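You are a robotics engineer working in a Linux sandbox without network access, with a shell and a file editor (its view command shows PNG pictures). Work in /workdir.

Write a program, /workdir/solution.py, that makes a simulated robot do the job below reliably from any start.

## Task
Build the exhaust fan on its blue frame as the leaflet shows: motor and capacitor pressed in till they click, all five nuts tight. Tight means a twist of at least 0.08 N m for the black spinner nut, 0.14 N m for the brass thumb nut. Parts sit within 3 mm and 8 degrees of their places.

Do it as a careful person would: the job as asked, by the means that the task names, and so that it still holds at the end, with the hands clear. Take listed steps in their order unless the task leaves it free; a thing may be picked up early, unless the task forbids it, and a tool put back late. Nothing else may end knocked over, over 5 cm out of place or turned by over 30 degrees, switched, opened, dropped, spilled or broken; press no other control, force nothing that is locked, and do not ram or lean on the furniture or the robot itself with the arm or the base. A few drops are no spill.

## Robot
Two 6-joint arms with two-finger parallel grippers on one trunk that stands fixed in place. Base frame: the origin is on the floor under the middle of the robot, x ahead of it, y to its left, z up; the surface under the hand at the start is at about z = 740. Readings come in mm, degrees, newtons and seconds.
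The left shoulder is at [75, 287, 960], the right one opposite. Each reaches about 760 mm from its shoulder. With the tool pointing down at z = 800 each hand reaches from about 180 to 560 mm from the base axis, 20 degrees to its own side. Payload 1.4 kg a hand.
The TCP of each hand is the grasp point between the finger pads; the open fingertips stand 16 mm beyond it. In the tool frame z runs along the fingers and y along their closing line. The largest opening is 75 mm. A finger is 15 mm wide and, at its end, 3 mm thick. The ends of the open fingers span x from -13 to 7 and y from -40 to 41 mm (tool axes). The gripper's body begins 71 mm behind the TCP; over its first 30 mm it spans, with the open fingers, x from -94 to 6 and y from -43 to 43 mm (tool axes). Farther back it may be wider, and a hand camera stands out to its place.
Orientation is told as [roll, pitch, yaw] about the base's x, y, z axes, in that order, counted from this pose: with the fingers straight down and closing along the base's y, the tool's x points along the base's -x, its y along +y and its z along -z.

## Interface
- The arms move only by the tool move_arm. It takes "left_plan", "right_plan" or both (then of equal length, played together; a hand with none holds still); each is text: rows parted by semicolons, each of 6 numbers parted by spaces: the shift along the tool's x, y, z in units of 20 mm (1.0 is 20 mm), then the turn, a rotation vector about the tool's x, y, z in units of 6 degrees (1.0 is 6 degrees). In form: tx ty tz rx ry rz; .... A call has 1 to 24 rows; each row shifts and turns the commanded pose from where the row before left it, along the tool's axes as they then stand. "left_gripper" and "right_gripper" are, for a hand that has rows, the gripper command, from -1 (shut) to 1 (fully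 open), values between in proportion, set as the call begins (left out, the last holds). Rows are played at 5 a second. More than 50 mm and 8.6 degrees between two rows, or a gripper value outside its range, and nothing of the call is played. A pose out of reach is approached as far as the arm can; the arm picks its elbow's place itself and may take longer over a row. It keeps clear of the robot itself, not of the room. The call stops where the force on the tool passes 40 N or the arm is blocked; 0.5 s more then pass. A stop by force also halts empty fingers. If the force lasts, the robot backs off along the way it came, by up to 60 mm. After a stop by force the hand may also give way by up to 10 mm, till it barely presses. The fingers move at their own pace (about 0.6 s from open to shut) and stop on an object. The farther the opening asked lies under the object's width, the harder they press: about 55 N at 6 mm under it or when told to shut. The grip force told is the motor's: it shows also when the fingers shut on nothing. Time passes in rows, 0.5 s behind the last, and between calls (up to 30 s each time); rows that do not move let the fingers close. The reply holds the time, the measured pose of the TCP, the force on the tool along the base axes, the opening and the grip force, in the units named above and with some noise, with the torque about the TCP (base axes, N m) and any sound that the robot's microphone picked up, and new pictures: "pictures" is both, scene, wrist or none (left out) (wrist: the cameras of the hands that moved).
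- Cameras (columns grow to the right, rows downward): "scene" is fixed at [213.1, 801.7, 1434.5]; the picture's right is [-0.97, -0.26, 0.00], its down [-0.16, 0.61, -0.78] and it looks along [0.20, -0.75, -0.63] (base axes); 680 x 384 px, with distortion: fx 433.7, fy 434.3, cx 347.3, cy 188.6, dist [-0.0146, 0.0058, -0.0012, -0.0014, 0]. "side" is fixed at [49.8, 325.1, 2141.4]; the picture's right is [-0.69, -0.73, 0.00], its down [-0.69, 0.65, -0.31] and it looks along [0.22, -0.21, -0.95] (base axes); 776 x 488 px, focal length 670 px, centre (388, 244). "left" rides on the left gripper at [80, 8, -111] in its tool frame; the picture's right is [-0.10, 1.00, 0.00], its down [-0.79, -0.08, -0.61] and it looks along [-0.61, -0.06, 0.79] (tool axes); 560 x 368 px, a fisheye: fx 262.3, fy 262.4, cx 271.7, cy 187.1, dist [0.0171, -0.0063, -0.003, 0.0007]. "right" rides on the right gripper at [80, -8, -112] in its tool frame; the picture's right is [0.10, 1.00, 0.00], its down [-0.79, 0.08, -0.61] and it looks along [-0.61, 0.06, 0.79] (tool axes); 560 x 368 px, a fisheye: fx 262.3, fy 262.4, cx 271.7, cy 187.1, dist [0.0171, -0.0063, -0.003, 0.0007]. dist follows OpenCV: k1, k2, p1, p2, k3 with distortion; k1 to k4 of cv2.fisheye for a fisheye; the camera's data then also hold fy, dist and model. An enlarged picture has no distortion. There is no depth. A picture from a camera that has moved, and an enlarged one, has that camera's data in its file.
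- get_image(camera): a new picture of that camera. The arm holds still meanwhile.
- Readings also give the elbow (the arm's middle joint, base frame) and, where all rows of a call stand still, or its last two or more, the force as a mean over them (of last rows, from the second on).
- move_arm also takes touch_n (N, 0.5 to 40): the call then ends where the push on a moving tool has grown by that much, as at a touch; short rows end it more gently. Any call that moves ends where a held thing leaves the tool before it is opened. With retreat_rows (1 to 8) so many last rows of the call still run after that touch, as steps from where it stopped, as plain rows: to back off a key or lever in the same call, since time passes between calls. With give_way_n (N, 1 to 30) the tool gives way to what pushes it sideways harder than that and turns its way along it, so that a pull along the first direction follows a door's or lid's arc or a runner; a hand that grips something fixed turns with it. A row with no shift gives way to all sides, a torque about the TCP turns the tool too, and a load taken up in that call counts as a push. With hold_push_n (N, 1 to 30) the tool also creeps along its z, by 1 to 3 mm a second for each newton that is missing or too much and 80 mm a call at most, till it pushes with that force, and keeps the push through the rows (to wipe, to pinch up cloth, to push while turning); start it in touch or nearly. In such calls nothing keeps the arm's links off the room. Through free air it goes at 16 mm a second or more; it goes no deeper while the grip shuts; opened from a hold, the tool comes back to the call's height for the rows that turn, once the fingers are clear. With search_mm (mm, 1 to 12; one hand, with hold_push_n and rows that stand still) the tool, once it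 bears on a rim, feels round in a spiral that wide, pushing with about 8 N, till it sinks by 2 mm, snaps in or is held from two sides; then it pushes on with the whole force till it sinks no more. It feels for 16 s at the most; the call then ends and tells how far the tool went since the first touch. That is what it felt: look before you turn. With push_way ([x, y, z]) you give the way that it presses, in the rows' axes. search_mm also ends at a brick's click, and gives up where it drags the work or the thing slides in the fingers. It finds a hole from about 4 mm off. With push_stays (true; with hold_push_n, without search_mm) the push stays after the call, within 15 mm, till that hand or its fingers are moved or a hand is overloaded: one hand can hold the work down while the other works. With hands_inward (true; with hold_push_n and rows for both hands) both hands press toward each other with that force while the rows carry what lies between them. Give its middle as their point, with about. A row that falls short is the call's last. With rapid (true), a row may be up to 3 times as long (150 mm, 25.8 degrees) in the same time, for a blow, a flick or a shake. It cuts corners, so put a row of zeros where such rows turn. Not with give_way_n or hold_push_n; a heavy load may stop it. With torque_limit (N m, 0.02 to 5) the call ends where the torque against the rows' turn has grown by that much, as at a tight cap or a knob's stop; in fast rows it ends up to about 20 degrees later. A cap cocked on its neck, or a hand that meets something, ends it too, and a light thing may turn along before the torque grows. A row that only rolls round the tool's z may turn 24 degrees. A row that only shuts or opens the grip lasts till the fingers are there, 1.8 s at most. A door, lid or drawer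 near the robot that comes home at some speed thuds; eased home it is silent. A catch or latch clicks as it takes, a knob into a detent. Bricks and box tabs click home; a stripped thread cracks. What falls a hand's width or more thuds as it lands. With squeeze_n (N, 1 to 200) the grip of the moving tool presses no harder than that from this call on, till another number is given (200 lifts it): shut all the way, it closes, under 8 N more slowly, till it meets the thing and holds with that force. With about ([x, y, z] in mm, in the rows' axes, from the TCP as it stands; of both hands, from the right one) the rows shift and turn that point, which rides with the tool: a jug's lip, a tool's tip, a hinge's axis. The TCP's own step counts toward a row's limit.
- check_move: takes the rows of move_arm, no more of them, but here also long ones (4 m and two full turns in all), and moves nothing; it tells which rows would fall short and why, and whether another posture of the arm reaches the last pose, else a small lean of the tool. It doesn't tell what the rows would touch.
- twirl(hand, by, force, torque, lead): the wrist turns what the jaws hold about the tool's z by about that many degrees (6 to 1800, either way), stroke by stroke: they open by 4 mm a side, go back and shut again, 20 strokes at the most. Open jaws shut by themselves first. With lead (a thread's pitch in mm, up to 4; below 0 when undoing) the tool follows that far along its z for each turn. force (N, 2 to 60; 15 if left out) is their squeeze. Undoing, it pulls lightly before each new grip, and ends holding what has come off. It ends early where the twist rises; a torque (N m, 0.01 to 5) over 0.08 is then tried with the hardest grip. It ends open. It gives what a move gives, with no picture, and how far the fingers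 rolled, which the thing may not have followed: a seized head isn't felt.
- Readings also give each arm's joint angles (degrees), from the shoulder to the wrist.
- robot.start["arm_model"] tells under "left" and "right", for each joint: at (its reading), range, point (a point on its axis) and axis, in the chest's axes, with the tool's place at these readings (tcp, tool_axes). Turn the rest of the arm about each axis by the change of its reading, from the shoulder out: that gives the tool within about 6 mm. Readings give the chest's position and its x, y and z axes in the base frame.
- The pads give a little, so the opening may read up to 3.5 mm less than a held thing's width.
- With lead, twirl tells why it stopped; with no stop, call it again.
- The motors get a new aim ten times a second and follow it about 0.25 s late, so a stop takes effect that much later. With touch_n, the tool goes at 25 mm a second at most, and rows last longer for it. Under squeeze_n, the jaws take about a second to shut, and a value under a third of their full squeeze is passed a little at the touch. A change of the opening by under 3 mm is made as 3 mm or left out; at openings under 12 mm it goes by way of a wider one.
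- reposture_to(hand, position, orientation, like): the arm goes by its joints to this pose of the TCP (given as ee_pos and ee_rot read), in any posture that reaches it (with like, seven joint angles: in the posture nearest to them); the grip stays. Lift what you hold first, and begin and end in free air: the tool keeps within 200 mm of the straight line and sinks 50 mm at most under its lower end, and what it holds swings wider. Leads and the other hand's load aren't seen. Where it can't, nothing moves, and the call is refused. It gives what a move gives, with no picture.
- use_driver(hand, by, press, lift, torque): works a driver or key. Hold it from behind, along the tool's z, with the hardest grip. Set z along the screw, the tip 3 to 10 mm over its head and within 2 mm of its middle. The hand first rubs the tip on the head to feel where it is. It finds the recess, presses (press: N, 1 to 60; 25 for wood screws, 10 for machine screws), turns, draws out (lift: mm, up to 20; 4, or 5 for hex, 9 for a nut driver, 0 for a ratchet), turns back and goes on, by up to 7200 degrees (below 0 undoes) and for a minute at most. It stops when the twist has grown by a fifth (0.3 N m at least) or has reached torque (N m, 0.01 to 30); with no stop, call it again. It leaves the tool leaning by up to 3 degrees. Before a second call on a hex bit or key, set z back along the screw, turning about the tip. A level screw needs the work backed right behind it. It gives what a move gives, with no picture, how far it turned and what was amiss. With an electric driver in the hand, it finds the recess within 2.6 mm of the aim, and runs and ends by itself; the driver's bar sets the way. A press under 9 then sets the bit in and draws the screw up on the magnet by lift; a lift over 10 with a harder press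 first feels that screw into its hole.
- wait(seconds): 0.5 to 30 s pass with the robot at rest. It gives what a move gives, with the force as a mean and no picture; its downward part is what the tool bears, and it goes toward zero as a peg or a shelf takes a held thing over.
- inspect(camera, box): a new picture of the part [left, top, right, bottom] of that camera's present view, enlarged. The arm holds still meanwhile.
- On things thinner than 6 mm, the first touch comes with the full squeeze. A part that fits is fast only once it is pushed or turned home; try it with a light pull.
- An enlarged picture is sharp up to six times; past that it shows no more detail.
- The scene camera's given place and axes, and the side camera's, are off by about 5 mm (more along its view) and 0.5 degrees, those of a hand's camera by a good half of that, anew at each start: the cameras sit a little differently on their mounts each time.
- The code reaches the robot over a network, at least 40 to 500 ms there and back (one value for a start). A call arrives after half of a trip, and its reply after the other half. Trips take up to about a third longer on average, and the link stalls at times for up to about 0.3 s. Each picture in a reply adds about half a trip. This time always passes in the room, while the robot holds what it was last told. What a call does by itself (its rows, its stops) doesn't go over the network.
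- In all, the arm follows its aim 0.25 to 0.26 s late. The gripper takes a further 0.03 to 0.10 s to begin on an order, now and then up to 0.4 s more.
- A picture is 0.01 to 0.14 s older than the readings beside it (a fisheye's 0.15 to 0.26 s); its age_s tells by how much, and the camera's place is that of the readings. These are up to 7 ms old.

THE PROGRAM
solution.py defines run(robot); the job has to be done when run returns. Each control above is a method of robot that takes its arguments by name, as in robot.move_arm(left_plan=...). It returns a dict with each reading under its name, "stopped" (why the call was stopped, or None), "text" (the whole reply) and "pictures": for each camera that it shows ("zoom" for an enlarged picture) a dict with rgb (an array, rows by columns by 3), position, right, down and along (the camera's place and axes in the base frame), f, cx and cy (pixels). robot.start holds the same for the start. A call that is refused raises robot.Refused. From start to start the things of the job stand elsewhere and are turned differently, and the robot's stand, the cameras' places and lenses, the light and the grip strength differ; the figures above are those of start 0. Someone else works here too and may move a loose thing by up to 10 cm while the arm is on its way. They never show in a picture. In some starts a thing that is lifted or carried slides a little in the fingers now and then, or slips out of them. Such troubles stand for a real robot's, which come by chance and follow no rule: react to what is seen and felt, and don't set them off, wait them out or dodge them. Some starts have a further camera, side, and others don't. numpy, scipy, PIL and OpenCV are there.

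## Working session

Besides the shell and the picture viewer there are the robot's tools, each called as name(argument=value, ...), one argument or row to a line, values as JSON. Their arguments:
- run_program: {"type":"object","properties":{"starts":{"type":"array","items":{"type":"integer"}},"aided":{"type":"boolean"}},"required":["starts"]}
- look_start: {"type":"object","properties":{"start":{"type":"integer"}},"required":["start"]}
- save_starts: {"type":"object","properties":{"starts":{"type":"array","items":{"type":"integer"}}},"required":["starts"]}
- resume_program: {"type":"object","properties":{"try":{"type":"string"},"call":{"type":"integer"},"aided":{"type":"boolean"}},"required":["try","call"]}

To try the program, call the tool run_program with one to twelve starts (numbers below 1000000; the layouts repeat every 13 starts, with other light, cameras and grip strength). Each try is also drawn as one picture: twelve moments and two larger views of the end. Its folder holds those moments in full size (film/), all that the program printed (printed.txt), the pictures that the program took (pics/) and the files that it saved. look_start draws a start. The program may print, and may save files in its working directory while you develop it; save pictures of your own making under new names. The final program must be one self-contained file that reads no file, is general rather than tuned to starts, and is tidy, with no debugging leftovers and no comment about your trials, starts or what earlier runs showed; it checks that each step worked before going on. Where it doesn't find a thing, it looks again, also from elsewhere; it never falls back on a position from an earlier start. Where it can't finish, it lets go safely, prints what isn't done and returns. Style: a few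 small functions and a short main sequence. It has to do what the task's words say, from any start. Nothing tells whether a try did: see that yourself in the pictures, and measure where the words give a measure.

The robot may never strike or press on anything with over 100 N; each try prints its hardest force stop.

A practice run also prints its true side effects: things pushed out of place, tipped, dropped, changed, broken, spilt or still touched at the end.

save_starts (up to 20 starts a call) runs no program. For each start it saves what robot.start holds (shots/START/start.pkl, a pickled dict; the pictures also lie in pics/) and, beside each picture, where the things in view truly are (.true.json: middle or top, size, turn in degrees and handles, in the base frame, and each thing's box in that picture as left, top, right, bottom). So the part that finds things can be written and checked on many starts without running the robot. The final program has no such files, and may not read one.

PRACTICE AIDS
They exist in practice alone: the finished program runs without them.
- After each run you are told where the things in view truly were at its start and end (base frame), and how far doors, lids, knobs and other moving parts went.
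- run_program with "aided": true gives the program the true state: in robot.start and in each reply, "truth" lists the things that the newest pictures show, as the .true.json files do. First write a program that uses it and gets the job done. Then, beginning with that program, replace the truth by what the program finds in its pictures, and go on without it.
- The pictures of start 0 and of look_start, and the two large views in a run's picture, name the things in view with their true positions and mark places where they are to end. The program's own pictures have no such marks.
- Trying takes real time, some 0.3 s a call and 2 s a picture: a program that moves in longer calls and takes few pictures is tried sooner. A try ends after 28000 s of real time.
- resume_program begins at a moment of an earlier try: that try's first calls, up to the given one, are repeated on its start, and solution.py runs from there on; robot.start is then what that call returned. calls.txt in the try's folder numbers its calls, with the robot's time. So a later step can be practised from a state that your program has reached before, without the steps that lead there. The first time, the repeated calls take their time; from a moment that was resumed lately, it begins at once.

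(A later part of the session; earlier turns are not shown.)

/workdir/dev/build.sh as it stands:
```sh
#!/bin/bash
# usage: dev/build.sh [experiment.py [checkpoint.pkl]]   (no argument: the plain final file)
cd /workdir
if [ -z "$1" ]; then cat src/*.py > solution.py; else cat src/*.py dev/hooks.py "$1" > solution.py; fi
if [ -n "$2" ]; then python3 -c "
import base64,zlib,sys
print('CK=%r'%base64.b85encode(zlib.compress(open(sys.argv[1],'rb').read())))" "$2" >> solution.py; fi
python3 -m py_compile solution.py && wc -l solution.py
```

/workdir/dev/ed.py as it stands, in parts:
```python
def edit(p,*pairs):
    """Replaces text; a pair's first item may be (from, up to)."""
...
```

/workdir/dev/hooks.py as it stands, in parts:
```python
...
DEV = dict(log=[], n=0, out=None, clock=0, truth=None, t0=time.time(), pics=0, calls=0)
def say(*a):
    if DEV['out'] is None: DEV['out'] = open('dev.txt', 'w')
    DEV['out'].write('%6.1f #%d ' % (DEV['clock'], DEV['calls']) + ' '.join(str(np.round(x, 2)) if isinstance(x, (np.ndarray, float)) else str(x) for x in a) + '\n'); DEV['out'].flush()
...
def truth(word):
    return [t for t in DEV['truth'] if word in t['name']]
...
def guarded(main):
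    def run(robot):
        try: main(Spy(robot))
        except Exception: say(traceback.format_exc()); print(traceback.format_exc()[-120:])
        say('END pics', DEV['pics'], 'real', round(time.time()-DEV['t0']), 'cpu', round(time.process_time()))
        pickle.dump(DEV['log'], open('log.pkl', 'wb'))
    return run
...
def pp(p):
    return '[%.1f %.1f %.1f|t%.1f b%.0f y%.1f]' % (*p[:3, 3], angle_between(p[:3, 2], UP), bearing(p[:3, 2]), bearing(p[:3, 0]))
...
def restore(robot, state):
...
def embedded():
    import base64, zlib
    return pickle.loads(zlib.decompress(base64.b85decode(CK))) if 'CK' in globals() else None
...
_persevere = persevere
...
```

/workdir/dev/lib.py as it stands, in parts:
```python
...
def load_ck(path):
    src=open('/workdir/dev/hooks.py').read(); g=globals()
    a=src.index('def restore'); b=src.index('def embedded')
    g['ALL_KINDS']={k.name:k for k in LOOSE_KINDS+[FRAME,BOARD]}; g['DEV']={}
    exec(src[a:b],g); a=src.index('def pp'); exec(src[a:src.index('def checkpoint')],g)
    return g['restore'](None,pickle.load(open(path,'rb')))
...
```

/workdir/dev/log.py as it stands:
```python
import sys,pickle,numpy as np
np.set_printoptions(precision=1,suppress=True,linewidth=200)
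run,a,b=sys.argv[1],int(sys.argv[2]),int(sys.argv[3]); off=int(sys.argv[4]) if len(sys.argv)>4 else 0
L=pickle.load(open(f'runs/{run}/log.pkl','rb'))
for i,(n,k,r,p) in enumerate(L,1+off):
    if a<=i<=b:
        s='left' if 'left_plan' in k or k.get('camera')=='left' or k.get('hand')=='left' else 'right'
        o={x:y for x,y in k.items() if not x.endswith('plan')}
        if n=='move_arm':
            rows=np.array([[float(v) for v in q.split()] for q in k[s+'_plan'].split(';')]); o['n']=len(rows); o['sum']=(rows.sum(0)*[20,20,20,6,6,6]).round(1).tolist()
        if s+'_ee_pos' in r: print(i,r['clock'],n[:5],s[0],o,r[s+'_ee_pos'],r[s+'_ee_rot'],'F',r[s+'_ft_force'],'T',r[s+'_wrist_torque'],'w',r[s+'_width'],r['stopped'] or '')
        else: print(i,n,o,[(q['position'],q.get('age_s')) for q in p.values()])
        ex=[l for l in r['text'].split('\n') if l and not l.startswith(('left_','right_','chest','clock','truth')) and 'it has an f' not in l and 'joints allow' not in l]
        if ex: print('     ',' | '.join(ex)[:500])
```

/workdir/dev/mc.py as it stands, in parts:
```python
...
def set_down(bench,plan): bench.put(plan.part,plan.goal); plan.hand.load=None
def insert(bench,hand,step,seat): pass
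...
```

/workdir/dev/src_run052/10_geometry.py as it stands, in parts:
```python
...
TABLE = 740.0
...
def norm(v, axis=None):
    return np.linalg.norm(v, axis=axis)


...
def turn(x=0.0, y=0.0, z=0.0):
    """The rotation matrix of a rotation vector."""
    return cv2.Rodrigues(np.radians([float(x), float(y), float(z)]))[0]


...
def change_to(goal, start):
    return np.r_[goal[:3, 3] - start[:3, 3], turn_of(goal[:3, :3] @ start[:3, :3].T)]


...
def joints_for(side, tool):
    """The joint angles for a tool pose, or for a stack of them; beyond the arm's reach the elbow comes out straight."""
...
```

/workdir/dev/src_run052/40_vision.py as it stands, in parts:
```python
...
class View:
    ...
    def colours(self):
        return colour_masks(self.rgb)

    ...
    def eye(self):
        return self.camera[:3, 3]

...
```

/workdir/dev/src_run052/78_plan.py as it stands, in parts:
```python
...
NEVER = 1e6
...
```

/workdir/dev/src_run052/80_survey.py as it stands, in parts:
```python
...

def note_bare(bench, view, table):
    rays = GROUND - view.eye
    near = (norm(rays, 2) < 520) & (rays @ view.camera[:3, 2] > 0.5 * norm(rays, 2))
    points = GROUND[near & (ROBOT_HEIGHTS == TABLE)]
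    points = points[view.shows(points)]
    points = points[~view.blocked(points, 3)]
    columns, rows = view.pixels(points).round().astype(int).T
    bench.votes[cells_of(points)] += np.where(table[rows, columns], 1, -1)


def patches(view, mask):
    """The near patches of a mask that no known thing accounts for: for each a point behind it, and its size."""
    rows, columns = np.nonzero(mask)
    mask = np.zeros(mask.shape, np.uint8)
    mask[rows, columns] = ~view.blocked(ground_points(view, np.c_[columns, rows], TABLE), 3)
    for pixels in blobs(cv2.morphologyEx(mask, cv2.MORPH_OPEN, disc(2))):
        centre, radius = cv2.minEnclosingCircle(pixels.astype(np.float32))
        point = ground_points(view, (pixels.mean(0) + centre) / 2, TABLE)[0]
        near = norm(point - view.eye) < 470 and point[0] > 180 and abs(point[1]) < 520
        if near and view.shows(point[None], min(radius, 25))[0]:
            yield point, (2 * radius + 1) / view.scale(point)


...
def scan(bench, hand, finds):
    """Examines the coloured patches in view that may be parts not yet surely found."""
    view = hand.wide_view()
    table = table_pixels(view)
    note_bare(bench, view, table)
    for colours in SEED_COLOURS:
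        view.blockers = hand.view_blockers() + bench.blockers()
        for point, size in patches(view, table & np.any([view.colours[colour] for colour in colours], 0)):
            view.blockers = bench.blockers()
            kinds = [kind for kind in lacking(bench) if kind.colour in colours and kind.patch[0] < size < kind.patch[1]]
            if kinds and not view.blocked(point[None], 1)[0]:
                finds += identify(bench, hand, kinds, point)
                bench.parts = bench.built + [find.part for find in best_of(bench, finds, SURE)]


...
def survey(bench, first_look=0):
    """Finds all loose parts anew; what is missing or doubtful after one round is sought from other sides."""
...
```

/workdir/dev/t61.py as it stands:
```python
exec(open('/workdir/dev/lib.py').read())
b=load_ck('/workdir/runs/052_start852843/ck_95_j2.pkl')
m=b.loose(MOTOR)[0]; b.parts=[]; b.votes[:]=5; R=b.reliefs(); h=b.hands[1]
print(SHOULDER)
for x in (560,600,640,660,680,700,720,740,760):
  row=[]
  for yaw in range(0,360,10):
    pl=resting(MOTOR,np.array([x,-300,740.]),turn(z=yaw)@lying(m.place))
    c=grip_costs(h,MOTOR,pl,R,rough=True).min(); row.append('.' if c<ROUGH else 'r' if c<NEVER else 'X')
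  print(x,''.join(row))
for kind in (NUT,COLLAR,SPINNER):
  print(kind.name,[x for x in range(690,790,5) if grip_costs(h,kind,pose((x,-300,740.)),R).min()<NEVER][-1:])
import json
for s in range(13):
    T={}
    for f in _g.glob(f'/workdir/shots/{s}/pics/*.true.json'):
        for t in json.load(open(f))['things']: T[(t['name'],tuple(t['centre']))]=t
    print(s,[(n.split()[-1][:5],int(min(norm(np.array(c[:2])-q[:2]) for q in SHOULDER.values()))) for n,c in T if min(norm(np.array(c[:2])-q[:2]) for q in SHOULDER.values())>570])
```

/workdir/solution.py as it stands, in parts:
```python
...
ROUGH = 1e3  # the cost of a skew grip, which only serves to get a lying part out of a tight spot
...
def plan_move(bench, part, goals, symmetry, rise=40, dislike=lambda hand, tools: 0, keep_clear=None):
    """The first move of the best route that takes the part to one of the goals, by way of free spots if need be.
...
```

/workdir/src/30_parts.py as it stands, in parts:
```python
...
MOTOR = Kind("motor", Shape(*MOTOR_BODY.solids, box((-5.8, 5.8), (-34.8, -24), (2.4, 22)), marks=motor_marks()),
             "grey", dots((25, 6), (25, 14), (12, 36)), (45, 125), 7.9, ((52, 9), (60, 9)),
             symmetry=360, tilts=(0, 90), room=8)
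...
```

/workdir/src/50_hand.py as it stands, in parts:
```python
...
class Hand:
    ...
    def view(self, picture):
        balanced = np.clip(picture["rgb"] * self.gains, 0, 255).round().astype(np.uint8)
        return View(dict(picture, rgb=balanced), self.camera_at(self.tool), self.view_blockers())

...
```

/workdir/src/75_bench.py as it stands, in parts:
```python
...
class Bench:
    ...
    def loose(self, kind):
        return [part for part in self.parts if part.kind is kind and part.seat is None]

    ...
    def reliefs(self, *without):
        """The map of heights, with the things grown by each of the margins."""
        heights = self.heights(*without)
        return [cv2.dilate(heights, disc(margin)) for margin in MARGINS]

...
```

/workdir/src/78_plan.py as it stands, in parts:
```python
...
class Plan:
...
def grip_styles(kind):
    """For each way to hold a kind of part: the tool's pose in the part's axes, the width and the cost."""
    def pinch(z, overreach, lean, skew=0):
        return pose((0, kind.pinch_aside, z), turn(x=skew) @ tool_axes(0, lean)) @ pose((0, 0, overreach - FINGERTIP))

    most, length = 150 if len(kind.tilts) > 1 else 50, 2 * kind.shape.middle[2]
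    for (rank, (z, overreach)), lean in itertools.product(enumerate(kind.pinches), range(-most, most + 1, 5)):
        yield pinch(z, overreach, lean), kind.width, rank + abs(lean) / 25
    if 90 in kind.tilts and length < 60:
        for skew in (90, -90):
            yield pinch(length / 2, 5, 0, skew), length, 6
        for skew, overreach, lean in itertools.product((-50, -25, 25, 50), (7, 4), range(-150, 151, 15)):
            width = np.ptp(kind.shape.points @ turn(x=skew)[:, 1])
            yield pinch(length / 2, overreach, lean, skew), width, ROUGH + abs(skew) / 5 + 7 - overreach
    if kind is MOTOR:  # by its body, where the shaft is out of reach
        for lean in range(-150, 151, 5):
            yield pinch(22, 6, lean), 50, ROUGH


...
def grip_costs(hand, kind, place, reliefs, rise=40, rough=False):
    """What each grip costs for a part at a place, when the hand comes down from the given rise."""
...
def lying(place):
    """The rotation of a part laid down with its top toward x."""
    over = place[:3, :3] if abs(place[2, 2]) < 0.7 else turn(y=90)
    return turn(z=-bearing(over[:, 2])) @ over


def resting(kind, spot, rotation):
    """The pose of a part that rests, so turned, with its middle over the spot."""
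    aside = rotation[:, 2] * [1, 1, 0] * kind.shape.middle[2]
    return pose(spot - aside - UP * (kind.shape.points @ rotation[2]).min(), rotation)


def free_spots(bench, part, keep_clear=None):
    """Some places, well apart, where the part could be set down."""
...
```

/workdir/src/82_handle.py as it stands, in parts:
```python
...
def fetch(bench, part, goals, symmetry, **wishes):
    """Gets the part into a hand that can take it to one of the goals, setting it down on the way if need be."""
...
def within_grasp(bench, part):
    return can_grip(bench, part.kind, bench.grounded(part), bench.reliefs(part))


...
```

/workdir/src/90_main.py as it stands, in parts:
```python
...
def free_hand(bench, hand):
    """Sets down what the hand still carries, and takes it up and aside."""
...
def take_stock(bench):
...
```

```bash
cd /workdir && ls runs/052_start838528/ck_*_j2.pkl && cat > exp/e14.py <<'E'
def tr(word): return [(t['centre'], t['yaw'], t['tilt']) for t in (truth(word) if DEV['truth'] else [])]
def main(robot):
    bench = restore(robot, embedded()); bench.mishaps = 2
    motor = bench.loose(MOTOR)[0]; say('MOTOR', pp(motor.place))
    # lay it down with the shaft pointing away, at the end of the reach
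    goals = [resting(MOTOR, np.array([685., -290, TABLE]), turn(z=y) @ lying(motor.place)) for y in (0,)]
    for k in range(3):
        try: set_down(bench, fetch(bench, motor, goals, 360)); break
        except Trouble as e: say('  ->', e, tr('motor'))
        for h in bench.hands:
            if h.load: free_hand(bench, h)
        if norm(change_to(motor.place, goals[0])[:2]) < 20: break
    survey(bench); motor = bench.loose(MOTOR)[0]; say('FOUND', pp(motor.place), 'graspable', within_grasp(bench, motor))
    def job(bench):
        motor = bench.loose(MOTOR)[0]
        set_down(bench, fetch(bench, motor, [resting(MOTOR, s, np.eye(3)) for s in free_spots(bench, motor)], 0))
    say('RESULT', _persevere(bench, job), pp(bench.loose(MOTOR)[0].place), tr('motor'))
    for h in bench.hands: free_hand(bench, h)
run = guarded(main)
E
dev/build.sh exp/e14.py runs/052_start838528/ck_*_j2.pkl
```

```text
runs/052_start838528/ck_91_j2.pkl
2462 solution.py
```

resume_program(
  try="052_start838528",
  call=91,
  aided=true,
)

```text
start 838528: the program ran to its end; ended at 328 s after 80 calls; force stops 0; side effects: none; picture: runs/055_start838528/film.png
truly, at the start (base frame, mm): blue exhaust fan frame middle [584.0, 14.0, 791.0], turned -168.0 degrees; yellow shaft collar middle [409.0, -356.0, 746.0], turned 64.0 degrees; small red rotor middle [394.0, 12.0, 755.0], turned 35.0 degrees; cream duct ring middle [386.0, 310.0, 756.0], turned -50.0 degrees; small black guard middle [682.0, 248.0, 759.0], turned -101.0 degrees; long spacer middle [468.0, -135.0, 786.0], turned 90.0 degrees; long spacer middle [468.0, -185.0, 786.0], turned 90.0 degrees; long spacer middle [468.0, -235.0, 786.0], turned 90.0 degrees; long spacer middle [468.0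, -285.0, 786.0], turned 90.0 degrees; small grey motor middle [673.0, -393.0, 762.0], turned -91.0 degrees; small round capacitor middle [541.0, -269.0, 750.0], turned 81.0 degrees; black spinner nut middle [375.0, -202.0, 757.0], turned 94.0 degrees; brass thumb nut middle [473.0, 140.0, 747.0], turned -92.0 degrees; brass thumb nut middle [659.0, -131.0, 747.0], turned -158.0 degrees; brass thumb nut middle [549.0, -349.0, 747.0], turned -168.0 degrees; brass thumb nut middle [370.0, -148.0, 755.0], turned 130.0 degrees
truly, at the end (base frame, mm): blue exhaust fan frame middle [584.0, 14.0, 791.0], turned -168.0 degrees; yellow shaft collar middle [409.0, -356.0, 746.0], turned 64.0 degrees; small red rotor middle [394.0, 12.0, 755.0], turned 35.0 degrees; cream duct ring middle [386.0, 310.0, 756.0], turned -50.0 degrees; small black guard middle [682.0, 248.0, 759.0], turned -101.0 degrees; long spacer middle [468.0, -135.0, 786.0], turned 90.0 degrees; long spacer middle [468.0, -185.0, 786.0], turned 90.0 degrees; long spacer middle [468.0, -235.0, 786.0], turned 90.0 degrees; long spacer middle [468.0, -285.0, 786.0], turned 90.0 degrees; small grey motor middle [391.0, 140.0, 786.0], turned 131.0 degrees; small round capacitor middle [541.0, -269.0, 750.0], turned 81.0 degrees; black spinner nut middle [375.0, -202.0, 757.0], turned 94.0 degrees; brass thumb nut middle [473.0, 140.0, 747.0], turned -92.0 degrees; brass thumb nut middle [659.0, -131.0, 747.0], turned -158.0 degrees; brass thumb nut middle [549.0, -349.0, 747.0], turned -168.0 degrees; brass thumb nut middle [370.0, -148.0, 755.0], turned 130.0 degrees
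```

```bash
cd /workdir && cut -c1-220 runs/055_start838528/dev.txt | grep -v "sink\|examine\|credence"
```

```text
   0.0 #91 MOTOR [711.3 -405.2 764.9|t90.1 b178 y-92.5]
   0.0 #91 TROUBLE no grip takes the motor to its place ['_run_module_as_main', '_run_code', '<module>', 'run', 'main', 'fetch', 'plan_move']
   0.0 #91   -> no grip takes the motor to its place [([673.0, -393.0, 762.0], -91.0, 90)]
   0.0 #91 TROUBLE no grip takes the motor to its place ['_run_module_as_main', '_run_code', '<module>', 'run', 'main', 'fetch', 'plan_move']
   0.0 #91   -> no grip takes the motor to its place [([673.0, -393.0, 762.0], -91.0, 90)]
   0.0 #91 TROUBLE no grip takes the motor to its place ['_run_module_as_main', '_run_code', '<module>', 'run', 'main', 'fetch', 'plan_move']
   0.0 #91   -> no grip takes the motor to its place [([673.0, -393.0, 762.0], -91.0, 90)]
 260.8 #138 FOUND [710.5 -404.7 764.9|t90.0 b178 y-92.3] graspable True
 260.8 #138 PLAN motor right final [710.5 -404.7 764.9|t90.0 b178 y-92.3] -> [390.0 128.0 740.0|t0.0 b0 y130.0] w 7.9 lean 45 -> 45 j [-12.  58.  75.   1.  11.  -3.] [ 69.  73.  49.  56. -43. -90.]
 289.8 #155   picked motor width 7.6 force [12.1 -2.3 -5.9] held [-36.25  -0.    43.71] nominal [-36.77  -0.    44.07]
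 300.0 #159   load share 0.69 held [-35.11   0.24  43.51] [-12.08 -43.66  28.1 ] width 7.6
 312.8 #168   SET DOWN motor [392.9 130.6 744.0|t0.8 b-144 y130.0] off [ 2.9  2.6  4.   0.5 -0.7  0. ]
 312.8 #168 RESULT None [392.9 130.6 744.0|t0.8 b-144 y130.0] [([391.0, 140.0, 786.0], 131.0, 0)]
 327.5 #171 END pics 31 real 247 cpu 67
```

```bash
cd /workdir && export OMP_NUM_THREADS=1 OPENBLAS_NUM_THREADS=1 && cat > dev/t62.py <<'E'
exec(open('/workdir/dev/lib.py').read())
b=load_ck('/workdir/runs/052_start838528/ck_91_j2.pkl'); b.mishaps=2
m=b.loose(MOTOR)[0]; R=b.reliefs(m); h=b.hands[1]
for x in (650,665,680):
  print(x,[(y,'.' if c<ROUGH else 'r' if c<NEVER else 'X') for y in range(-460,-150,30) for c in [grip_costs(h,MOTOR,resting(MOTOR,np.array([x,y,740.]),lying(m.place)),R,rough=True).min()]])
E
python3 dev/t62.py
```

```text
650 [(-460, '.'), (-430, '.'), (-400, '.'), (-370, '.'), (-340, '.'), (-310, '.'), (-280, '.'), (-250, '.'), (-220, '.'), (-190, '.'), (-160, 'r')]
665 [(-460, 'r'), (-430, 'r'), (-400, 'r'), (-370, 'r'), (-340, 'r'), (-310, 'r'), (-280, 'r'), (-250, 'r'), (-220, 'r'), (-190, '.'), (-160, '.')]
680 [(-460, 'r'), (-430, 'r'), (-400, 'r'), (-370, 'r'), (-340, 'r'), (-310, 'r'), (-280, 'r'), (-250, 'r'), (-220, 'r'), (-190, 'r'), (-160, 'r')]
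```

```bash
cd /workdir && export OMP_NUM_THREADS=1 OPENBLAS_NUM_THREADS=1 && cat > dev/t62.py <<'E'
exec(open('/workdir/dev/lib.py').read())
b=load_ck('/workdir/runs/052_start838528/ck_91_j2.pkl'); b.mishaps=2
m=b.loose(MOTOR)[0]; R=b.reliefs(m); h=b.hands[1]
for x,y in ((685,-290),(680,-280),(680,-400),(670,-400)):
    goal=resting(MOTOR,np.array([x,y,740.]),lying(m.place))
    c=grip_costs(h,MOTOR,goal,R,rough=True); print(x,y,(c<NEVER).sum(),c.min())
    try: p=plan_move(b,m,[goal],360); print('  ',pp(p.goal),p.final,p.rough)
    except Trouble as e: print('  ',e)
E
python3 dev/t62.py; grep -n "rough\|mishaps" solution.py | head -20
```

```text
685 -290 12 1000.4775878191191
   no grip takes the motor to its place
680 -280 12 1000.9163749325348
   no grip takes the motor to its place
680 -400 13 1000.4775878191191
   no grip takes the motor to its place
670 -400 15 1000.4775878191191
   no grip takes the motor to its place
602:    """Where the rays through the pixels meet a level plane."""
727:def fit_resting(shape, guess, view, spread, thorough=False):
731:    if thorough:
752:        rough = [fit_resting(shape, start, view, max(12, 3 * view.scale(start[:3, 3]))) for start in starts]
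753:        for place, _ in sorted(rough, key=lambda result: -result[1])[:2]:
947:        return (9 if self.plan.rough else self.plan.width - 4.5) < self.opening < self.plan.width + 1.2
1078:    rough = max((fit(FRAME.shape, start, [view], doubt, 16) for start in starts), key=lambda result: result[1])[0]
1079:    place, share = max((fit(FRAME.shape, rough @ spun(90 * k), [view], doubt, 8) for k in range(4)),
1176:        self.mishaps = 0  # in the job at hand
1281:    def rough(self):
1348:def grip_costs(hand, kind, place, reliefs, rise=40, rough=False):
1352:    fitting = grips.costs < (NEVER if rough and abs(place[2, 2]) < 0.9 else ROUGH)
1419:        return np.array([grip_costs(hand, kind, place, reliefs, rise, bench.mishaps > 1) for hand in bench.hands])
1456:               key=lambda goal: grip_costs(plan.hand, part.kind, goal, reliefs, rough=plan.rough)[plan.choice])
1746:    if plan.rough or not sight(bench, hand, part, 10):
1759:    raise Trouble("the %s could not be brought into reach" % part.kind.name)
1914:            rough = fit(kind.shape, fine, views, 2 * np.array(doubt), 14)[0]
1915:            best = max(best, fit(kind.shape, rough, views, doubt, 8), key=lambda result: result[1])
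2249:        survey(bench, bench.mishaps - 1)
2258:    for mishaps in range(7):
```

```bash
cd /workdir && python3 - <<'E'
import sys; sys.path.insert(0,'/workdir/dev'); from ed import edit
edit('exp/e14.py',(('    # lay it down','    survey(bench)'),'''    set_down(bench, fetch(bench, motor, [resting(MOTOR, s, turn(z=y) @ lying(motor.place)) for s in free_spots(bench, motor) for y in (90, -90)], 360))
    try: set_down(bench, fetch(bench, motor, [resting(MOTOR, np.array([680., -400, TABLE]), lying(motor.place))], 360))
    except Trouble as e: say('  ->', e, tr('motor'))
    for h in bench.hands: free_hand(bench, h)
'''))
E
dev/build.sh exp/e14.py runs/052_start838528/ck_91_j2.pkl
```

```text
2458 solution.py
```

resume_program(
  try="052_start838528",
  call=91,
  aided=true,
)

```text
start 838528: the program ran to its end; ended at 1574 s after 732 calls; force stops 0; side effects: none; picture: runs/056_start838528/film.png
truly, at the start (base frame, mm): blue exhaust fan frame middle [584.0, 14.0, 791.0], turned -168.0 degrees; yellow shaft collar middle [409.0, -356.0, 746.0], turned 64.0 degrees; small red rotor middle [394.0, 12.0, 755.0], turned 35.0 degrees; cream duct ring middle [386.0, 310.0, 756.0], turned -50.0 degrees; small black guard middle [682.0, 248.0, 759.0], turned -101.0 degrees; long spacer middle [468.0, -135.0, 786.0], turned 90.0 degrees; long spacer middle [468.0, -185.0, 786.0], turned 90.0 degrees; long spacer middle [468.0, -235.0, 786.0], turned 90.0 degrees; long spacer middle [468.0, -285.0, 786.0], turned 90.0 degrees; small grey motor middle [673.0, -393.0, 762.0], turned -91.0 degrees; small round capacitor middle [541.0, -269.0, 750.0], turned 81.0 degrees; black spinner nut middle [375.0, -202.0, 757.0], turned 94.0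 degrees; brass thumb nut middle [473.0, 140.0, 747.0], turned -92.0 degrees; brass thumb nut middle [659.0, -131.0, 747.0], turned -158.0 degrees; brass thumb nut middle [549.0, -349.0, 747.0], turned -168.0 degrees; brass thumb nut middle [370.0, -148.0, 755.0], turned 130.0 degrees
truly, at the end (base frame, mm): blue exhaust fan frame middle [584.0, 14.0, 791.0], turned -168.0 degrees; yellow shaft collar middle [409.0, -356.0, 746.0], turned 64.0 degrees; small red rotor middle [394.0, 12.0, 755.0], turned 35.0 degrees; cream duct ring middle [386.0, 310.0, 756.0], turned -50.0 degrees; small black guard middle [682.0, 248.0, 759.0], turned -101.0 degrees; long spacer middle [468.0, -135.0, 786.0], turned 90.0 degrees; long spacer middle [468.0, -185.0, 786.0], turned 90.0 degrees; long spacer middle [468.0, -235.0, 786.0], turned 90.0 degrees; long spacer middle [468.0, -285.0, 786.0], turned 90.0 degrees; small grey motor middle [696.0, -536.0, 762.0], turned 88.0 degrees; small round capacitor middle [541.0, -269.0, 750.0], turned 81.0 degrees; black spinner nut middle [375.0, -202.0, 757.0], turned 94.0 degrees; brass thumb nut middle [473.0, 140.0, 747.0], turned -92.0 degrees; brass thumb nut middle [659.0, -131.0, 747.0], turned -158.0 degrees; brass thumb nut middle [549.0, -349.0, 747.0], turned -168.0 degrees; brass thumb nut middle [370.0, -148.0, 755.0], turned 130.0 degrees
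e), tr('motor'))
                                             ~~~~~~~~~~~~~~~~~~^^^
IndexError: list index out of range
```

```bash
cd /workdir && cut -c1-220 runs/056_start838528/dev.txt | grep -v "sink\|examine\|credence"
```

```text
   0.0 #91 MOTOR [711.3 -405.2 764.9|t90.1 b178 y-92.5]
   0.0 #91 PLAN motor right final [711.3 -405.2 764.9|t90.1 b178 y-92.5] -> [390.0 174.0 764.9|t90.1 b-90 y-0.1] w 7.9 lean 35 -> 35 j [-11.  66.  54.  24.  10.  -4.] [ 47.  54.  76.  23.  27. -35.]
 192.2 #108   picked motor width 7.4 force [15.5 -3.1 -5.3] held [-43.54   0.    36.19] nominal [-42.6    0.    37.13]
 201.3 #112   load share 0.70 held [-40.86   0.34  37.23] [-14.32 -52.48  27.01] width 7.4
 215.5 #123   SET DOWN motor [388.7 178.1 766.4|t90.5 b-90 y-0.7] off [-1.3  4.1  1.6  0.5  0.9  0.1]
 215.5 #123 PLAN motor left via [388.7 178.1 766.4|t90.5 b-90 y-0.7] -> [367.0 88.2 765.2|t90.5 b60 y149.2] w 7.9 lean 21 -> 21 j [-39.  50.  89.  54.  17.  45.] [-10.  48.  92.  54. -19. -73.]
 257.9 #144   picked motor width 7.6 force [ 6.5 -5.6 -6.2] held [48.27  0.   24.59] nominal [48.86  0.   25.09]
 267.3 #148   load share 0.74 held [48.73  0.32 23.59] [ -83.15   29.14 -118.97] width 7.6
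 279.6 #158   SET DOWN motor [366.6 85.9 764.8|t90.7 b60 y149.0] off [-0.4 -2.3 -0.4 -0.6 -0.6  0.1]
 279.6 #158 PLAN motor right final [366.6 85.9 764.8|t90.7 b60 y149.0] -> [634.0 -400.0 765.2|t90.5 b0 y89.2] w 50.0 lean 40 -> 40 j [ 53.  42. 103.  -7.   3.  -8.] [-9. 59. 69. 10.  5. -9.]
 333.9 #177   picked motor width 48.8 force [ 0.4  0.4 -7.7] held [16.28  0.   -4.29] nominal [16.85  0.   -3.84]
 343.5 #181   load share 0.78 held [18.44 -0.32 -4.28] [-148.77   40.98  -66.73] width 48.8
 353.5 #188 TROUBLE the motor may not lie the way it was put ['_run_module_as_main', '_run_code', '<module>', 'run', 'main', 'set_down']
 353.5 #188   -> the motor may not lie the way it was put [([685.0, -383.0, 762.0], 92.0, 90)]
 456.1 #239 FOUND [630.6 -402.7 765.1|t90.4 b0 y89.5] graspable False
 456.1 #239 TROUBLE no grip takes the motor to its place ['<module>', 'run', 'main', 'persevere', 'job', 'fetch', 'plan_move']
 468.6 #244   frame share 0.88 moved [ 0.3  3.1 -0.7  0.1  0.1  0.4] [587.9 4.7 739.3|t0.1 b-52 y-169.3] [([584.0, 14.0, 791.0], -168.0, 0)]
 468.6 #245   frame share 0.89 moved [ 0.4 -0.1  0.1  0.1 -0.  -0. ] [588.2 4.6 739.4|t0.2 b-69 y-169.4] [([584.0, 14.0, 791.0], -168.0, 0)]
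 574.0 #292 TOOK STOCK [588.2 4.6 739.4|t0.2 b-69 y-169.4] lacking []
 574.0 #292 TROUBLE no grip takes the motor to its place ['<module>', 'run', 'main', 'persevere', 'job', 'fetch', 'plan_move']
 586.4 #297   frame share 0.88 moved [-0.1 -0.  -0.5  0.1  0.1  0. ] [588.1 4.6 739.5|t0.1 b-41 y-169.3] [([584.0, 14.0, 791.0], -168.0, 0)]
 586.4 #298   frame share 0.87 moved [ 0.3  0.  -0.2  0.  -0.  -0. ] [588.4 4.6 739.3|t0.1 b-62 y-169.4] [([584.0, 14.0, 791.0], -168.0, 0)]
 668.6 #340 TOOK STOCK [588.4 4.6 739.3|t0.1 b-62 y-169.4] lacking []
 668.6 #340 PLAN motor right via [629.6 -402.2 765.4|t90.9 b0 y88.8] -> [390.0 80.0 765.4|t90.9 b90 y178.8] w 50.0 lean 39 -> 39 j [-9. 59. 71. 10.  5. -9.] [ 46.  46.  95.   5.  25. -38.]
 709.3 #357   picked motor width 48.8 force [ 0.7 -0.8 -6.8] held [17.73  0.   -3.57] nominal [16.85  0.   -3.84]
 711.8 #358 STOPPED move_arm stopped in row 6 (right hand): the held thing left the tool; the commanded pose is now the measured one
 711.8 #358 TROUBLE the right arm was stopped on its way: stopped in row 6 (right hand): the held thing left the tool; the commanded pose is now the measured one ['run', 'main', 'persevere', 'job', 'fetch', 'set_down', '
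 725.3 #365   frame share 0.87 moved [-0.6 -0.3 -0.9  0.1  0.1 -0.1] [587.8 4.3 739.1|t0.1 b-54 y-169.5] [([584.0, 14.0, 791.0], -168.0, 0)]
 725.3 #366   frame share 0.86 moved [ 0.2 -0.  -0.2  0.1 -0.  -0. ] [588.0 4.3 738.8|t0.2 b-71 y-169.5] [([584.0, 14.0, 791.0], -168.0, 0)]
 922.9 #475 TOOK STOCK [588.0 4.3 738.8|t0.2 b-71 y-169.5] lacking ['motor']
 933.7 #480   frame share 0.88 moved [ 0.2 -0.1 -0.3  0.1  0.  -0.1] [588.2 4.2 739.7|t0.1 b-67 y-169.5] [([584.0, 14.0, 791.0], -168.0, 0)]
 933.7 #481   frame share 0.88 moved [ 0.3 -0.  -0.3  0.1 -0.  -0.1] [588.5 4.1 739.4|t0.2 b-89 y-169.6] [([584.0, 14.0, 791.0], -168.0, 0)]
1149.8 #593 TOOK STOCK [588.5 4.1 739.4|t0.2 b-89 y-169.6] lacking ['motor']
1160.9 #598   frame share 0.87 moved [-0.6 -0.  -0.2  0.   0.1  0.1] [588.0 4.1 739.8|t0.1 b-25 y-169.5] [([584.0, 14.0, 791.0], -168.0, 0)]
1160.9 #599   frame share 0.86 moved [ 0.3 -0.2 -0.1  0.  -0.  -0.1] [588.2 3.9 739.8|t0.1 b-53 y-169.5] [([584.0, 14.0, 791.0], -168.0, 0)]
1358.7 #707 TOOK STOCK [588.2 3.9 739.8|t0.1 b-53 y-169.5] lacking ['motor']
1369.7 #712   frame share 0.88 moved [ 0.6  0.4 -0.3  0.1  0.1  0.2] [588.8 4.3 739.7|t0.1 b-44 y-169.4] [([584.0, 14.0, 791.0], -168.0, 0)]
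1369.7 #713   frame share 0.87 moved [ 0.3 -0.1 -0.2  0.  -0.  -0. ] [589.2 4.2 739.4|t0.1 b-75 y-169.4] [([584.0, 14.0, 791.0], -168.0, 0)]
1573.7 #823 TOOK STOCK [589.2 4.2 739.4|t0.1 b-75 y-169.4] lacking ['motor']
1573.7 #823 Traceback (most recent call last):
  File "solution.py", line 2326, in run
    try: main(Spy(robot))
         ~~~~^^^^^^^^^^^^
  File "solution.py", line 2455, in main
    say('RESULT', _persevere(bench, job), pp(bench.loose(MOTOR)[0].place), tr('motor'))
                                             ~~~~~~~~~~~~~~~~~~^^^
IndexError: list index out of range

1573.7 #823 END pics 302 real 1423 cpu 463
```

```bash
cd /workdir && python3 dev/log.py 056_start838528 262 269 0 | cut -c1-330; python3 dev/log.py 056_start838528 84 90 0 | cut -c1-250; python3 - <<'E'
import pickle
L=pickle.load(open('/workdir/runs/056_start838528/log.pkl','rb'))
for k in range(258,275):
    n,a,r,p=L[k]
    print(k+1,n,r.get('heard'),[(t['centre'],t['yaw'],t['tilt']) for t in r.get('truth') or [] if 'motor' in t['name']])
E
ls runs/056_start838528/ | grep "o03[45]"
```

```text
262 703.9 move_ r {'n': 1, 'sum': [2.4, -0.1, 2.0, -0.0, 0.1, 0.1]} [655.6, -392.0, 781.0] [-2.6, -42.2, 2.5] F [-0.4, 1.0, 3.7] T [0.01, 0.14, -0.05] w 65.8 
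263 704.8 move_ r {'n': 1, 'sum': [1.4, -0.0, 0.9, -0.0, 0.1, 0.1]} [655.3, -392.7, 779.0] [-2.2, -42.2, 2.3] F [-3.9, 1.5, 3.2] T [-0.02, 0.08, -0.06] w 65.8 
264 706.4 move_ r {'right_gripper': -1.0, 'n': 1, 'sum': [0.0, 0.0, 0.0, 0.0, 0.0, 0.0]} [655.9, -391.3, 778.7] [-2.2, -42.3, 2.4] F [5.7, 0.1, 4.8] T [-0.01, 0.2, -0.02] w 48.8 
265 707.4 move_ r {'n': 1, 'sum': [0.0, 0.0, 0.0, 0.0, 0.0, 0.0]} [655.9, -391.3, 778.7] [-2.2, -42.3, 2.4] F [3.8, -1.0, 3.9] T [0.0, 0.17, -0.03] w 48.8 
266 709.3 move_ r {'n': 6, 'sum': [-26.5, -0.9, -29.8, 0.0, -0.0, 0.0]} [649.6, -390.2, 806.3] [-1.7, -40.7, 2.1] F [0.7, -0.8, -6.8] T [-0.02, -0.12, 0.06] w 48.8 
267 711.8 move_ r {'n': 24, 'sum': [-189.0, 542.6, -13.0, -54.4, -3.0, -64.8]} [651.5, -386.2, 910.7] [-2.0, -41.4, 2.8] F [1.9, -0.6, -0.1] T [0.01, 0.0, 0.02] w 0.0 stopped in row 6 (right hand): the held thing left the tool; the commanded pose is now the measured one
      stopped in row 6 (right hand): the held thing left the tool; the commanded pose is now the measured one
268 713.0 wait r {'seconds': 0.5} [651.6, -386.2, 910.7] [-2.0, -41.4, 2.8] F [1.2, -0.9, -0.2] T [0.01, 0.04, -0.03] w 0.0 
269 714.2 wait r {'seconds': 0.5} [651.6, -386.1, 910.7] [-2.0, -41.4, 2.8] F [1.8, -0.7, -0.1] T [-0.02, -0.02, -0.01] w 0.0 
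84 331.0 move_ r {'right_gripper': -1.0, 'n': 1, 'sum': [0.0, 0.0, 0.0, 0.0, 0.0, 0.0]} [367.6, 113.3, 779.7] [-3.0, -43.0, 63.0] F [-2.1, -2.0, 3.8] T [-0.02, 0.11, -0.01] w 48.8 
85 331.9 move_ r {'n': 1, 'sum': [0.0, 0.0, 0.0, 0.0, 0.0, 0.0]} [367.6, 113.4, 779.7] [-3.0, -43.0, 63.0] F [-1.4, -2.3, 4.7] T [-0.01, 0.14, 0.03] w 48.8 
86 333.9 move_ r {'n': 6, 'sum': [-26.4, -1.5, -29.8, 0.0, -0.0, 0.0]} [363.0, 106.0, 807.8] [-2.7, -40.9, 62.7] F [0.4, 0.4, -7.7] T [0.11, -0.06, -0.03] w 48.8 
87 339.5 move_ r {'n': 24, 'sum': [-46.7, -547.7, -74.7, 35.8, 2.8, 40.5]} [645.6, -324.5, 921.3] [-2.7, -40.5, 8.1] F [-2.4, 0.9, -0.7] T [0.0, 0.0, -0.02] w 48.8 
88 342.3 move_ r {'n': 9, 'sum': [81.3, -59.7, 78.9, 4.0, 0.3, 4.5]} [645.7, -387.5, 809.9] [-2.2, -39.5, 1.9] F [-12.9, 0.8, -0.2] T [0.0, 0.1, -0.02] w 48.8 
89 343.5 wait r {'seconds': 0.5} [645.7, -387.2, 809.8] [-2.2, -39.5, 2.0] F [-5.0, 1.0, -0.8] T [0.02, 0.09, -0.06] w 48.8 
90 inspect {'camera': 'right', 'box': [209, 91, 360, 241]} [(array([ 512.4, -394.4,  845.4]), 0.219)]
259 inspect None [([685.0, -383.0, 762.0], 92.0, 90)]
260 move_arm None [([685.0, -383.0, 762.0], 92.0, 90)]
261 move_arm None [([685.0, -383.0, 762.0], 92.0, 90)]
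262 move_arm None [([685.0, -383.0, 762.0], 92.0, 90)]
263 move_arm None [([685.0, -383.0, 762.0], 92.0, 90)]
264 move_arm None [([685.0, -384.0, 762.0], 92.0, 90)]
265 move_arm None [([685.0, -384.0, 762.0], 92.0, 90)]
266 move_arm None [([677.0, -383.0, 785.0], 89.0, 92)]
267 move_arm None [([696.0, -536.0, 762.0], 88.0, 90)]
268 wait None [([696.0, -536.0, 762.0], 88.0, 90)]
269 wait None [([696.0, -536.0, 762.0], 88.0, 90)]
270 move_arm None [([696.0, -536.0, 762.0], 88.0, 90)]
271 move_arm None [([696.0, -536.0, 762.0], 88.0, 90)]
272 move_arm None [([696.0, -536.0, 762.0], 88.0, 90)]
273 wait None [([696.0, -536.0, 762.0], 88.0, 90)]
274 inspect None [([696.0, -536.0, 762.0], 88.0, 90)]
275 inspect None [([696.0, -536.0, 762.0], 88.0, 90)]
o0344_motor.jpg
o0350_motor.jpg
```

```bash
cd /workdir && python3 - <<'E'
import sys; sys.path.insert(0,'/workdir/dev'); from ed import edit
edit('src/78_plan.py',('''        for lean in range(-150, 151, 5):
            yield pinch(22, 6, lean), 50, ROUGH
''','''        for overreach, lean in itertools.product((13, 7), range(-150, 151, 5)):
            yield pinch(24, overreach, lean), 50, ROUGH + 13 - overreach
'''))
edit('src/80_survey.py',
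('def patches(view, mask):','def patches(view, mask, half_width):'),
('abs(point[1]) < 520','abs(point[1]) < half_width'),
('''    note_bare(bench, view, table)
''','''    note_bare(bench, view, table)
    half_width = 520 if bench.mishaps < 3 else 690  # a part that stays lost may have rolled far aside
'''),
('''        for point, size in patches(view, table & np.any([view.colours[colour] for colour in colours], 0)):
''','''        coloured = np.any([view.colours[colour] for colour in colours], 0)
        for point, size in patches(view, table & coloured, half_width):
'''))
E
cat > exp/e15.py <<'E'
def tr(word): return [(t['centre'], t['yaw'], t['tilt']) for t in (truth(word) if DEV['truth'] else [])]
def main(robot):
    bench = restore(robot, embedded()); bench.mishaps = 3
    for h in bench.hands: h.reply = robot.start; h.aim = h.reading; h.angles = joints_for(h.side, h.reading)
    for k in range(3):
        try:
            take_stock(bench); say('PARTS', *['\n      %s %s' % (p.kind.name, pp(p.place)) for p in bench.things])
            motor = bench.loose(MOTOR)[0]
            set_down(bench, fetch(bench, motor, [resting(MOTOR, s, np.eye(3)) for s in free_spots(bench, motor)], 0)); break
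        except Trouble as e: say('  ->', e, tr('motor'))
    for h in bench.hands: free_hand(bench, h)
run = guarded(main)
E
export OMP_NUM_THREADS=1 OPENBLAS_NUM_THREADS=1; python3 dev/t61.py | sed -n 2,10p; sed -n '356,362p' runs/056_start838528/calls.txt | cut -c1-120; dev/build.sh exp/e15.py runs/052_start838528/ck_91_j2.pkl
```

```text
560 ....................................
600 ....................................
640 ....................................
660 r...................................
680 rr.................................r
700 rrr...............................rr
720 rrrr.............................rrr
740 rrrrXXXXXXX...............XXX..rrrrr
760 rrrXXXXXXXXX.............XXXXXXXrrrr
356 707.4 s move_arm
357 709.3 s move_arm
358 711.8 s move_arm
359 713.0 s wait
360 714.2 s wait
361 715.6 s move_arm
362 719.3 s move_arm
2457 solution.py
```

resume_program(
  try="056_start838528",
  call=359,
  aided=true,
)

```text
start 838528: the program ran to its end; ended at 1172 s after 245 calls; force stops 0; side effects: xf motor on the floor; picture: runs/057_start838528/film.png
truly, at the start (base frame, mm): blue exhaust fan frame middle [584.0, 14.0, 791.0], turned -168.0 degrees; yellow shaft collar middle [409.0, -356.0, 746.0], turned 64.0 degrees; small red rotor middle [394.0, 12.0, 755.0], turned 35.0 degrees; cream duct ring middle [386.0, 310.0, 756.0], turned -50.0 degrees; small black guard middle [682.0, 248.0, 759.0], turned -101.0 degrees; long spacer middle [468.0, -135.0, 786.0], turned 90.0 degrees; long spacer middle [468.0, -185.0, 786.0], turned 90.0 degrees; long spacer middle [468.0, -235.0, 786.0], turned 90.0 degrees; long spacer middle [468.0, -285.0, 786.0], turned 90.0 degrees; small grey motor middle [673.0, -393.0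, 762.0], turned -91.0 degrees; small round capacitor middle [541.0, -269.0, 750.0], turned 81.0 degrees; black spinner nut middle [375.0, -202.0, 757.0], turned 94.0 degrees; brass thumb nut middle [473.0, 140.0, 747.0], turned -92.0 degrees; brass thumb nut middle [659.0, -131.0, 747.0], turned -158.0 degrees; brass thumb nut middle [549.0, -349.0, 747.0], turned -168.0 degrees; brass thumb nut middle [370.0, -148.0, 755.0], turned 130.0 degrees
truly, at the end (base frame, mm): blue exhaust fan frame middle [584.0, 14.0, 791.0], turned -168.0 degrees; yellow shaft collar middle [409.0, -356.0, 746.0], turned 64.0 degrees; small red rotor middle [394.0, 12.0, 755.0], turned 35.0 degrees; cream duct ring middle [386.0, 310.0, 756.0], turned -50.0 degrees; small black guard middle [682.0, 248.0, 759.0], turned -101.0 degrees; long spacer middle [468.0, -135.0, 786.0], turned 90.0 degrees; long spacer middle [468.0, -185.0, 786.0], turned 90.0 degrees; long spacer middle [468.0, -235.0, 786.0], turned 90.0 degrees; long spacer middle [468.0, -285.0, 786.0], turned 90.0 degrees; small grey motor middle [37.0, -319.0, 22.0], turned -67.0 degrees; small round capacitor middle [541.0, -269.0, 750.0], turned 81.0 degrees; black spinner nut middle [375.0, -202.0, 757.0], turned 94.0 degrees; brass thumb nut middle [473.0, 140.0, 747.0], turned -92.0 degrees; brass thumb nut middle [659.0, -131.0, 747.0], turned -158.0 degrees; brass thumb nut middle [549.0, -349.0, 747.0], turned -168.0 degrees; brass thumb nut middle [370.0, -148.0, 755.0], turned 130.0 degrees
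e 2452, in main
    motor = bench.loose(MOTOR)[0]
            ~~~~~~~~~~~~~~~~~~^^^
IndexError: list index out of range
```

```bash
cd /workdir && cut -c1-220 runs/057_start838528/dev.txt | grep -v "sink\|examine\|credence"; grep -c examine runs/057_start838528/dev.txt
```

```text
 730.3 #97   frame share 0.89 moved [ 0.4  2.7 -0.6  0.   0.1  0.3] [588.0 4.3 739.4|t0.1 b-19 y-169.4] [([584.0, 14.0, 791.0], -168.0, 0)]
 730.3 #98   frame share 0.89 moved [ 0.3 -0.  -0.3 -0.  -0.  -0. ] [588.3 4.3 739.1|t0.1 b-17 y-169.4] [([584.0, 14.0, 791.0], -168.0, 0)]
 927.2 #207 TOOK STOCK [588.3 4.3 739.1|t0.1 b-17 y-169.4] lacking []
 927.2 #207 PARTS 
      frame [588.3 4.3 739.1|t0.1 b-17 y-169.4] 
      collar [401.6 -369.2 740.1|t0.4 b153 y0.0] 
      thumb nut [539.9 -364.4 740.0|t0.1 b-45 y0.0] 
      thumb nut [480.2 132.9 740.0|t0.3 b-165 y0.0] 
      thumb nut [656.4 -149.6 740.0|t0.2 b-72 y-0.0] 
      duct [394.1 300.9 740.4|t0.4 b-13 y37.9] 
      spinner nut [372.7 -212.4 748.0|t0.1 b85 y0.0] 
      rotor [395.7 2.4 740.1|t0.2 b-126 y-0.0] 
      spacer [468.1 -141.2 748.0|t0.1 b-174 y-0.0] 
      guard [687.3 234.6 740.2|t0.1 b-98 y77.0] 
      spacer [465.1 -248.1 748.0|t0.0 b157 y0.0] 
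      spacer [466.2 -198.1 748.0|t0.0 b-104 y0.0] 
      thumb nut [369.0 -158.8 748.0|t0.2 b-56 y-0.0] 
      capacitor [554.7 -287.6 750.0|t89.6 b170 y-149.8] 
      spacer [462.9 -298.0 748.0|t0.2 b121 y0.0] 
      motor [757.3 -249.2 740.1|t0.2 b84 y80.8] 
      board [420.6 -220.5 740.0|t0.0 b0 y-1.8]
 927.2 #207 PLAN motor right final [757.3 -249.2 740.1|t0.2 b84 y80.8] -> [578.0 -200.0 740.0|t0.0 b0 y30.0] w 7.9 lean 55 -> 55 j [ 5. 75. 42.  7. -2.  4.] [ 24.  53.  80.  23. -50.  64.]
 939.4 #212 PLAN motor right final [756.0 -234.5 739.0|t0.2 b75 y66.6] -> [578.0 -200.0 740.0|t0.0 b0 y10.0] w 7.9 lean 55 -> 55 j [ 6. 75. 42.  7.  3.  0.] [ 24.  53.  80.  23. -50.  64.]
 953.3 #218 TROUBLE no grip takes the motor to its place ['_run_module_as_main', '_run_code', '<module>', 'run', 'main', 'fetch', 'plan_move']
 953.3 #218   -> no grip takes the motor to its place [([37.0, -319.0, 22.0], -67.0, 90)]
 973.9 #223   frame share 0.88 moved [-0.5  0.3 -0.7  0.   0.1 -0.1] [587.9 4.6 739.3|t0.1 b-21 y-169.4] [([584.0, 14.0, 791.0], -168.0, 0)]
 973.9 #224   frame share 0.87 moved [ 0.3 -0.  -0.2  0.  -0.  -0. ] [588.1 4.6 739.1|t0.1 b-47 y-169.5] [([584.0, 14.0, 791.0], -168.0, 0)]
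1171.9 #336 TOOK STOCK [588.1 4.6 739.1|t0.1 b-47 y-169.5] lacking ['motor']
1171.9 #336 PARTS 
      frame [588.1 4.6 739.1|t0.1 b-47 y-169.5] 
      thumb nut [480.6 133.2 740.0|t0.4 b-147 y-0.0] 
      collar [401.8 -369.8 740.1|t0.4 b143 y0.0] 
      thumb nut [541.7 -364.6 740.0|t0.1 b-94 y0.0] 
      thumb nut [656.9 -150.5 740.0|t0.1 b-58 y-0.0] 
      duct [393.7 301.6 740.5|t0.4 b-23 y37.9] 
      spinner nut [372.6 -211.9 748.0|t0.1 b37 y0.0] 
      rotor [395.5 2.7 740.2|t0.2 b-99 y0.0] 
      guard [687.0 234.4 740.2|t0.1 b-88 y76.9] 
      spacer [467.9 -140.8 748.0|t0.2 b-132 y0.0] 
      spacer [463.8 -296.5 748.1|t0.5 b62 y0.0] 
      spacer [465.1 -247.4 748.0|t0.0 b166 y0.0] 
      thumb nut [369.1 -158.2 748.0|t0.1 b-47 y-0.0] 
      spacer [466.4 -197.6 748.0|t0.0 b-68 y0.0] 
      capacitor [555.1 -287.7 750.0|t89.4 b171 y106.3] 
      board [420.8 -220.2 740.0|t0.0 b0 y-1.7]
1171.9 #336 Traceback (most recent call last):
  File "solution.py", line 2328, in run
    try: main(Spy(robot))
         ~~~~^^^^^^^^^^^^
  File "solution.py", line 2452, in main
    motor = bench.loose(MOTOR)[0]
            ~~~~~~~~~~~~~~~~~~^^^
IndexError: list index out of range

1171.9 #336 END pics 105 real 660 cpu 128
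75
```

```bash
cd /workdir && python3 - <<'E'
import pickle
L=pickle.load(open('/workdir/runs/057_start838528/log.pkl','rb'))
last=None
for k,(n,a,r,p) in enumerate(L):
    t=[(t['centre'],t['yaw'],t['tilt']) for t in r.get('truth') or [] if 'motor' in t['name']]
    if t!=last or r.get('heard'): print(k+1,n,r.get('clock'),r.get('heard'),t)
    last=t
L=pickle.load(open('/workdir/runs/056_start838528/log.pkl','rb'))
print(L[266][2]['text'][:900])
E
sed -n '355,361p' runs/057_start838528/calls.txt; grep "examine motor" runs/057_start838528/dev.txt | cut -c1-140 | head -20
```

```text
1 wait 717.3 None [([404.0, 105.0, 894.0], 169.0, 94)]
2 wait 718.5 None [([403.0, 105.0, 894.0], 169.0, 94)]
3 move_arm 724.1 None [([287.0, -424.0, 943.0], 8.0, 129)]
12 move_arm 739.8 None [([287.0, -424.0, 944.0], 8.0, 129)]
18 inspect None None [([286.0, -424.0, 944.0], 8.0, 129)]
29 move_arm 771.2 thud [([37.0, -319.0, 22.0], -67.0, 90)]
clock: 711.8
left_ee_pos: [239.9, 426.2, 990.4]
left_ee_rot: [-0.9, 2.1, 37.6]
left_ft_force: [-0.4, 0.8, -0.5]
left_wrist_torque: [0.04, -0.02, -0.02]
left_width: 74.4
left_grasp_force: 0.1
left_joint angles: [-36.0, 0.0, 0.0, 102.6, 79.4, 89.1, 1.5]
left_elbow: [75.9, 311.9, 1223.7]
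right_ee_pos: [651.5, -386.2, 910.7]
right_ee_rot: [-2.0, -41.4, 2.8]
right_ft_force: [1.9, -0.6, -0.1]
right_wrist_torque: [0.01, 0.0, 0.02]
right_width: 0.0
right_grasp_force: 41.2
right_joint angles: [-9.3, 49.5, 0.0, 56.8, 32.6, 84.0, -9.1]
right_elbow: [278.0, -336.0, 1131.0]
right joints allow a turn about the tool's z of: [130.0, -110.0]
chest position: [0.1, 0.2, 960.0]
chest axes: [[1.0, 0.0, 0.0], [0.0, 1.0, 0.0], [0.0, 0.0, 1.0]]
stopped in row 6 (right hand): the held thing left the tool; the commanded pose is now the measured one
355 706.4 s move_arm
356 707.4 s move_arm
357 709.3 s move_arm
358 714.9 s move_arm
359 716.1 s wait
360 717.3 s wait
361 718.5 s wait
 791.5 #134   examine motor mark 0.06 [575.5 -291.9 765.4|t90.0 b169 y-100.5] 
 859.3 #174   examine motor mark 0.43 [757.3 -249.2 740.1|t0.2 b84 y80.8] 
 912.1 #201   examine motor mark 0.34 [774.8 -291.5 765.3|t89.9 b97 y-173.5] 
 939.4 #212   examine motor mark 0.43 [756.0 -234.5 739.0|t0.2 b75 y66.6] moved [ -1.3  14.7  -1.1  -0.   -0.  -14.2]
 939.4 #212   examine motor mark 0.42 [763.2 -231.7 737.7|t0.3 b71 y105.0] moved [ 6.  17.4  2.6 -0.1  0.2 24.2]
 939.4 #212   examine motor mark 0.25 [750.9 -234.5 744.4|t0.2 b92 y101.9] moved [-6.4 14.6 -0.7  0.   0.  21. ]
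 953.3 #218   examine motor mark 0.44 [756.3 -233.0 739.2|t0.2 b74 y99.1] moved [ 0.3  1.6 -0.9  0.1  0.1 32.5]
 953.3 #218   examine motor mark 0.44 [763.6 -231.7 737.3|t0.2 b79 y105.0] moved [ 7.6  2.8  2.2  0.   0.1 38.4]
 953.3 #218   examine motor mark 0.46 [781.9 -226.6 746.0|t0.1 b125 y95.9] moved [25.9  7.9  0.9  0.1 -0.1 29.3]
1038.3 #262   examine motor mark 0.05 [571.2 -298.0 764.4|t89.5 b165 y-105.6] 
1106.0 #303   examine motor mark 0.53 [742.1 -249.4 764.0|t90.2 b2 y-87.2] 
1158.0 #330   examine motor mark 0.40 [724.6 -242.2 765.4|t89.9 b-5 y-95.1] 
```

```bash
cd /workdir; dev/build.sh exp/e14.py runs/052_start838528/ck_91_j2.pkl
```

```text
2460 solution.py
```

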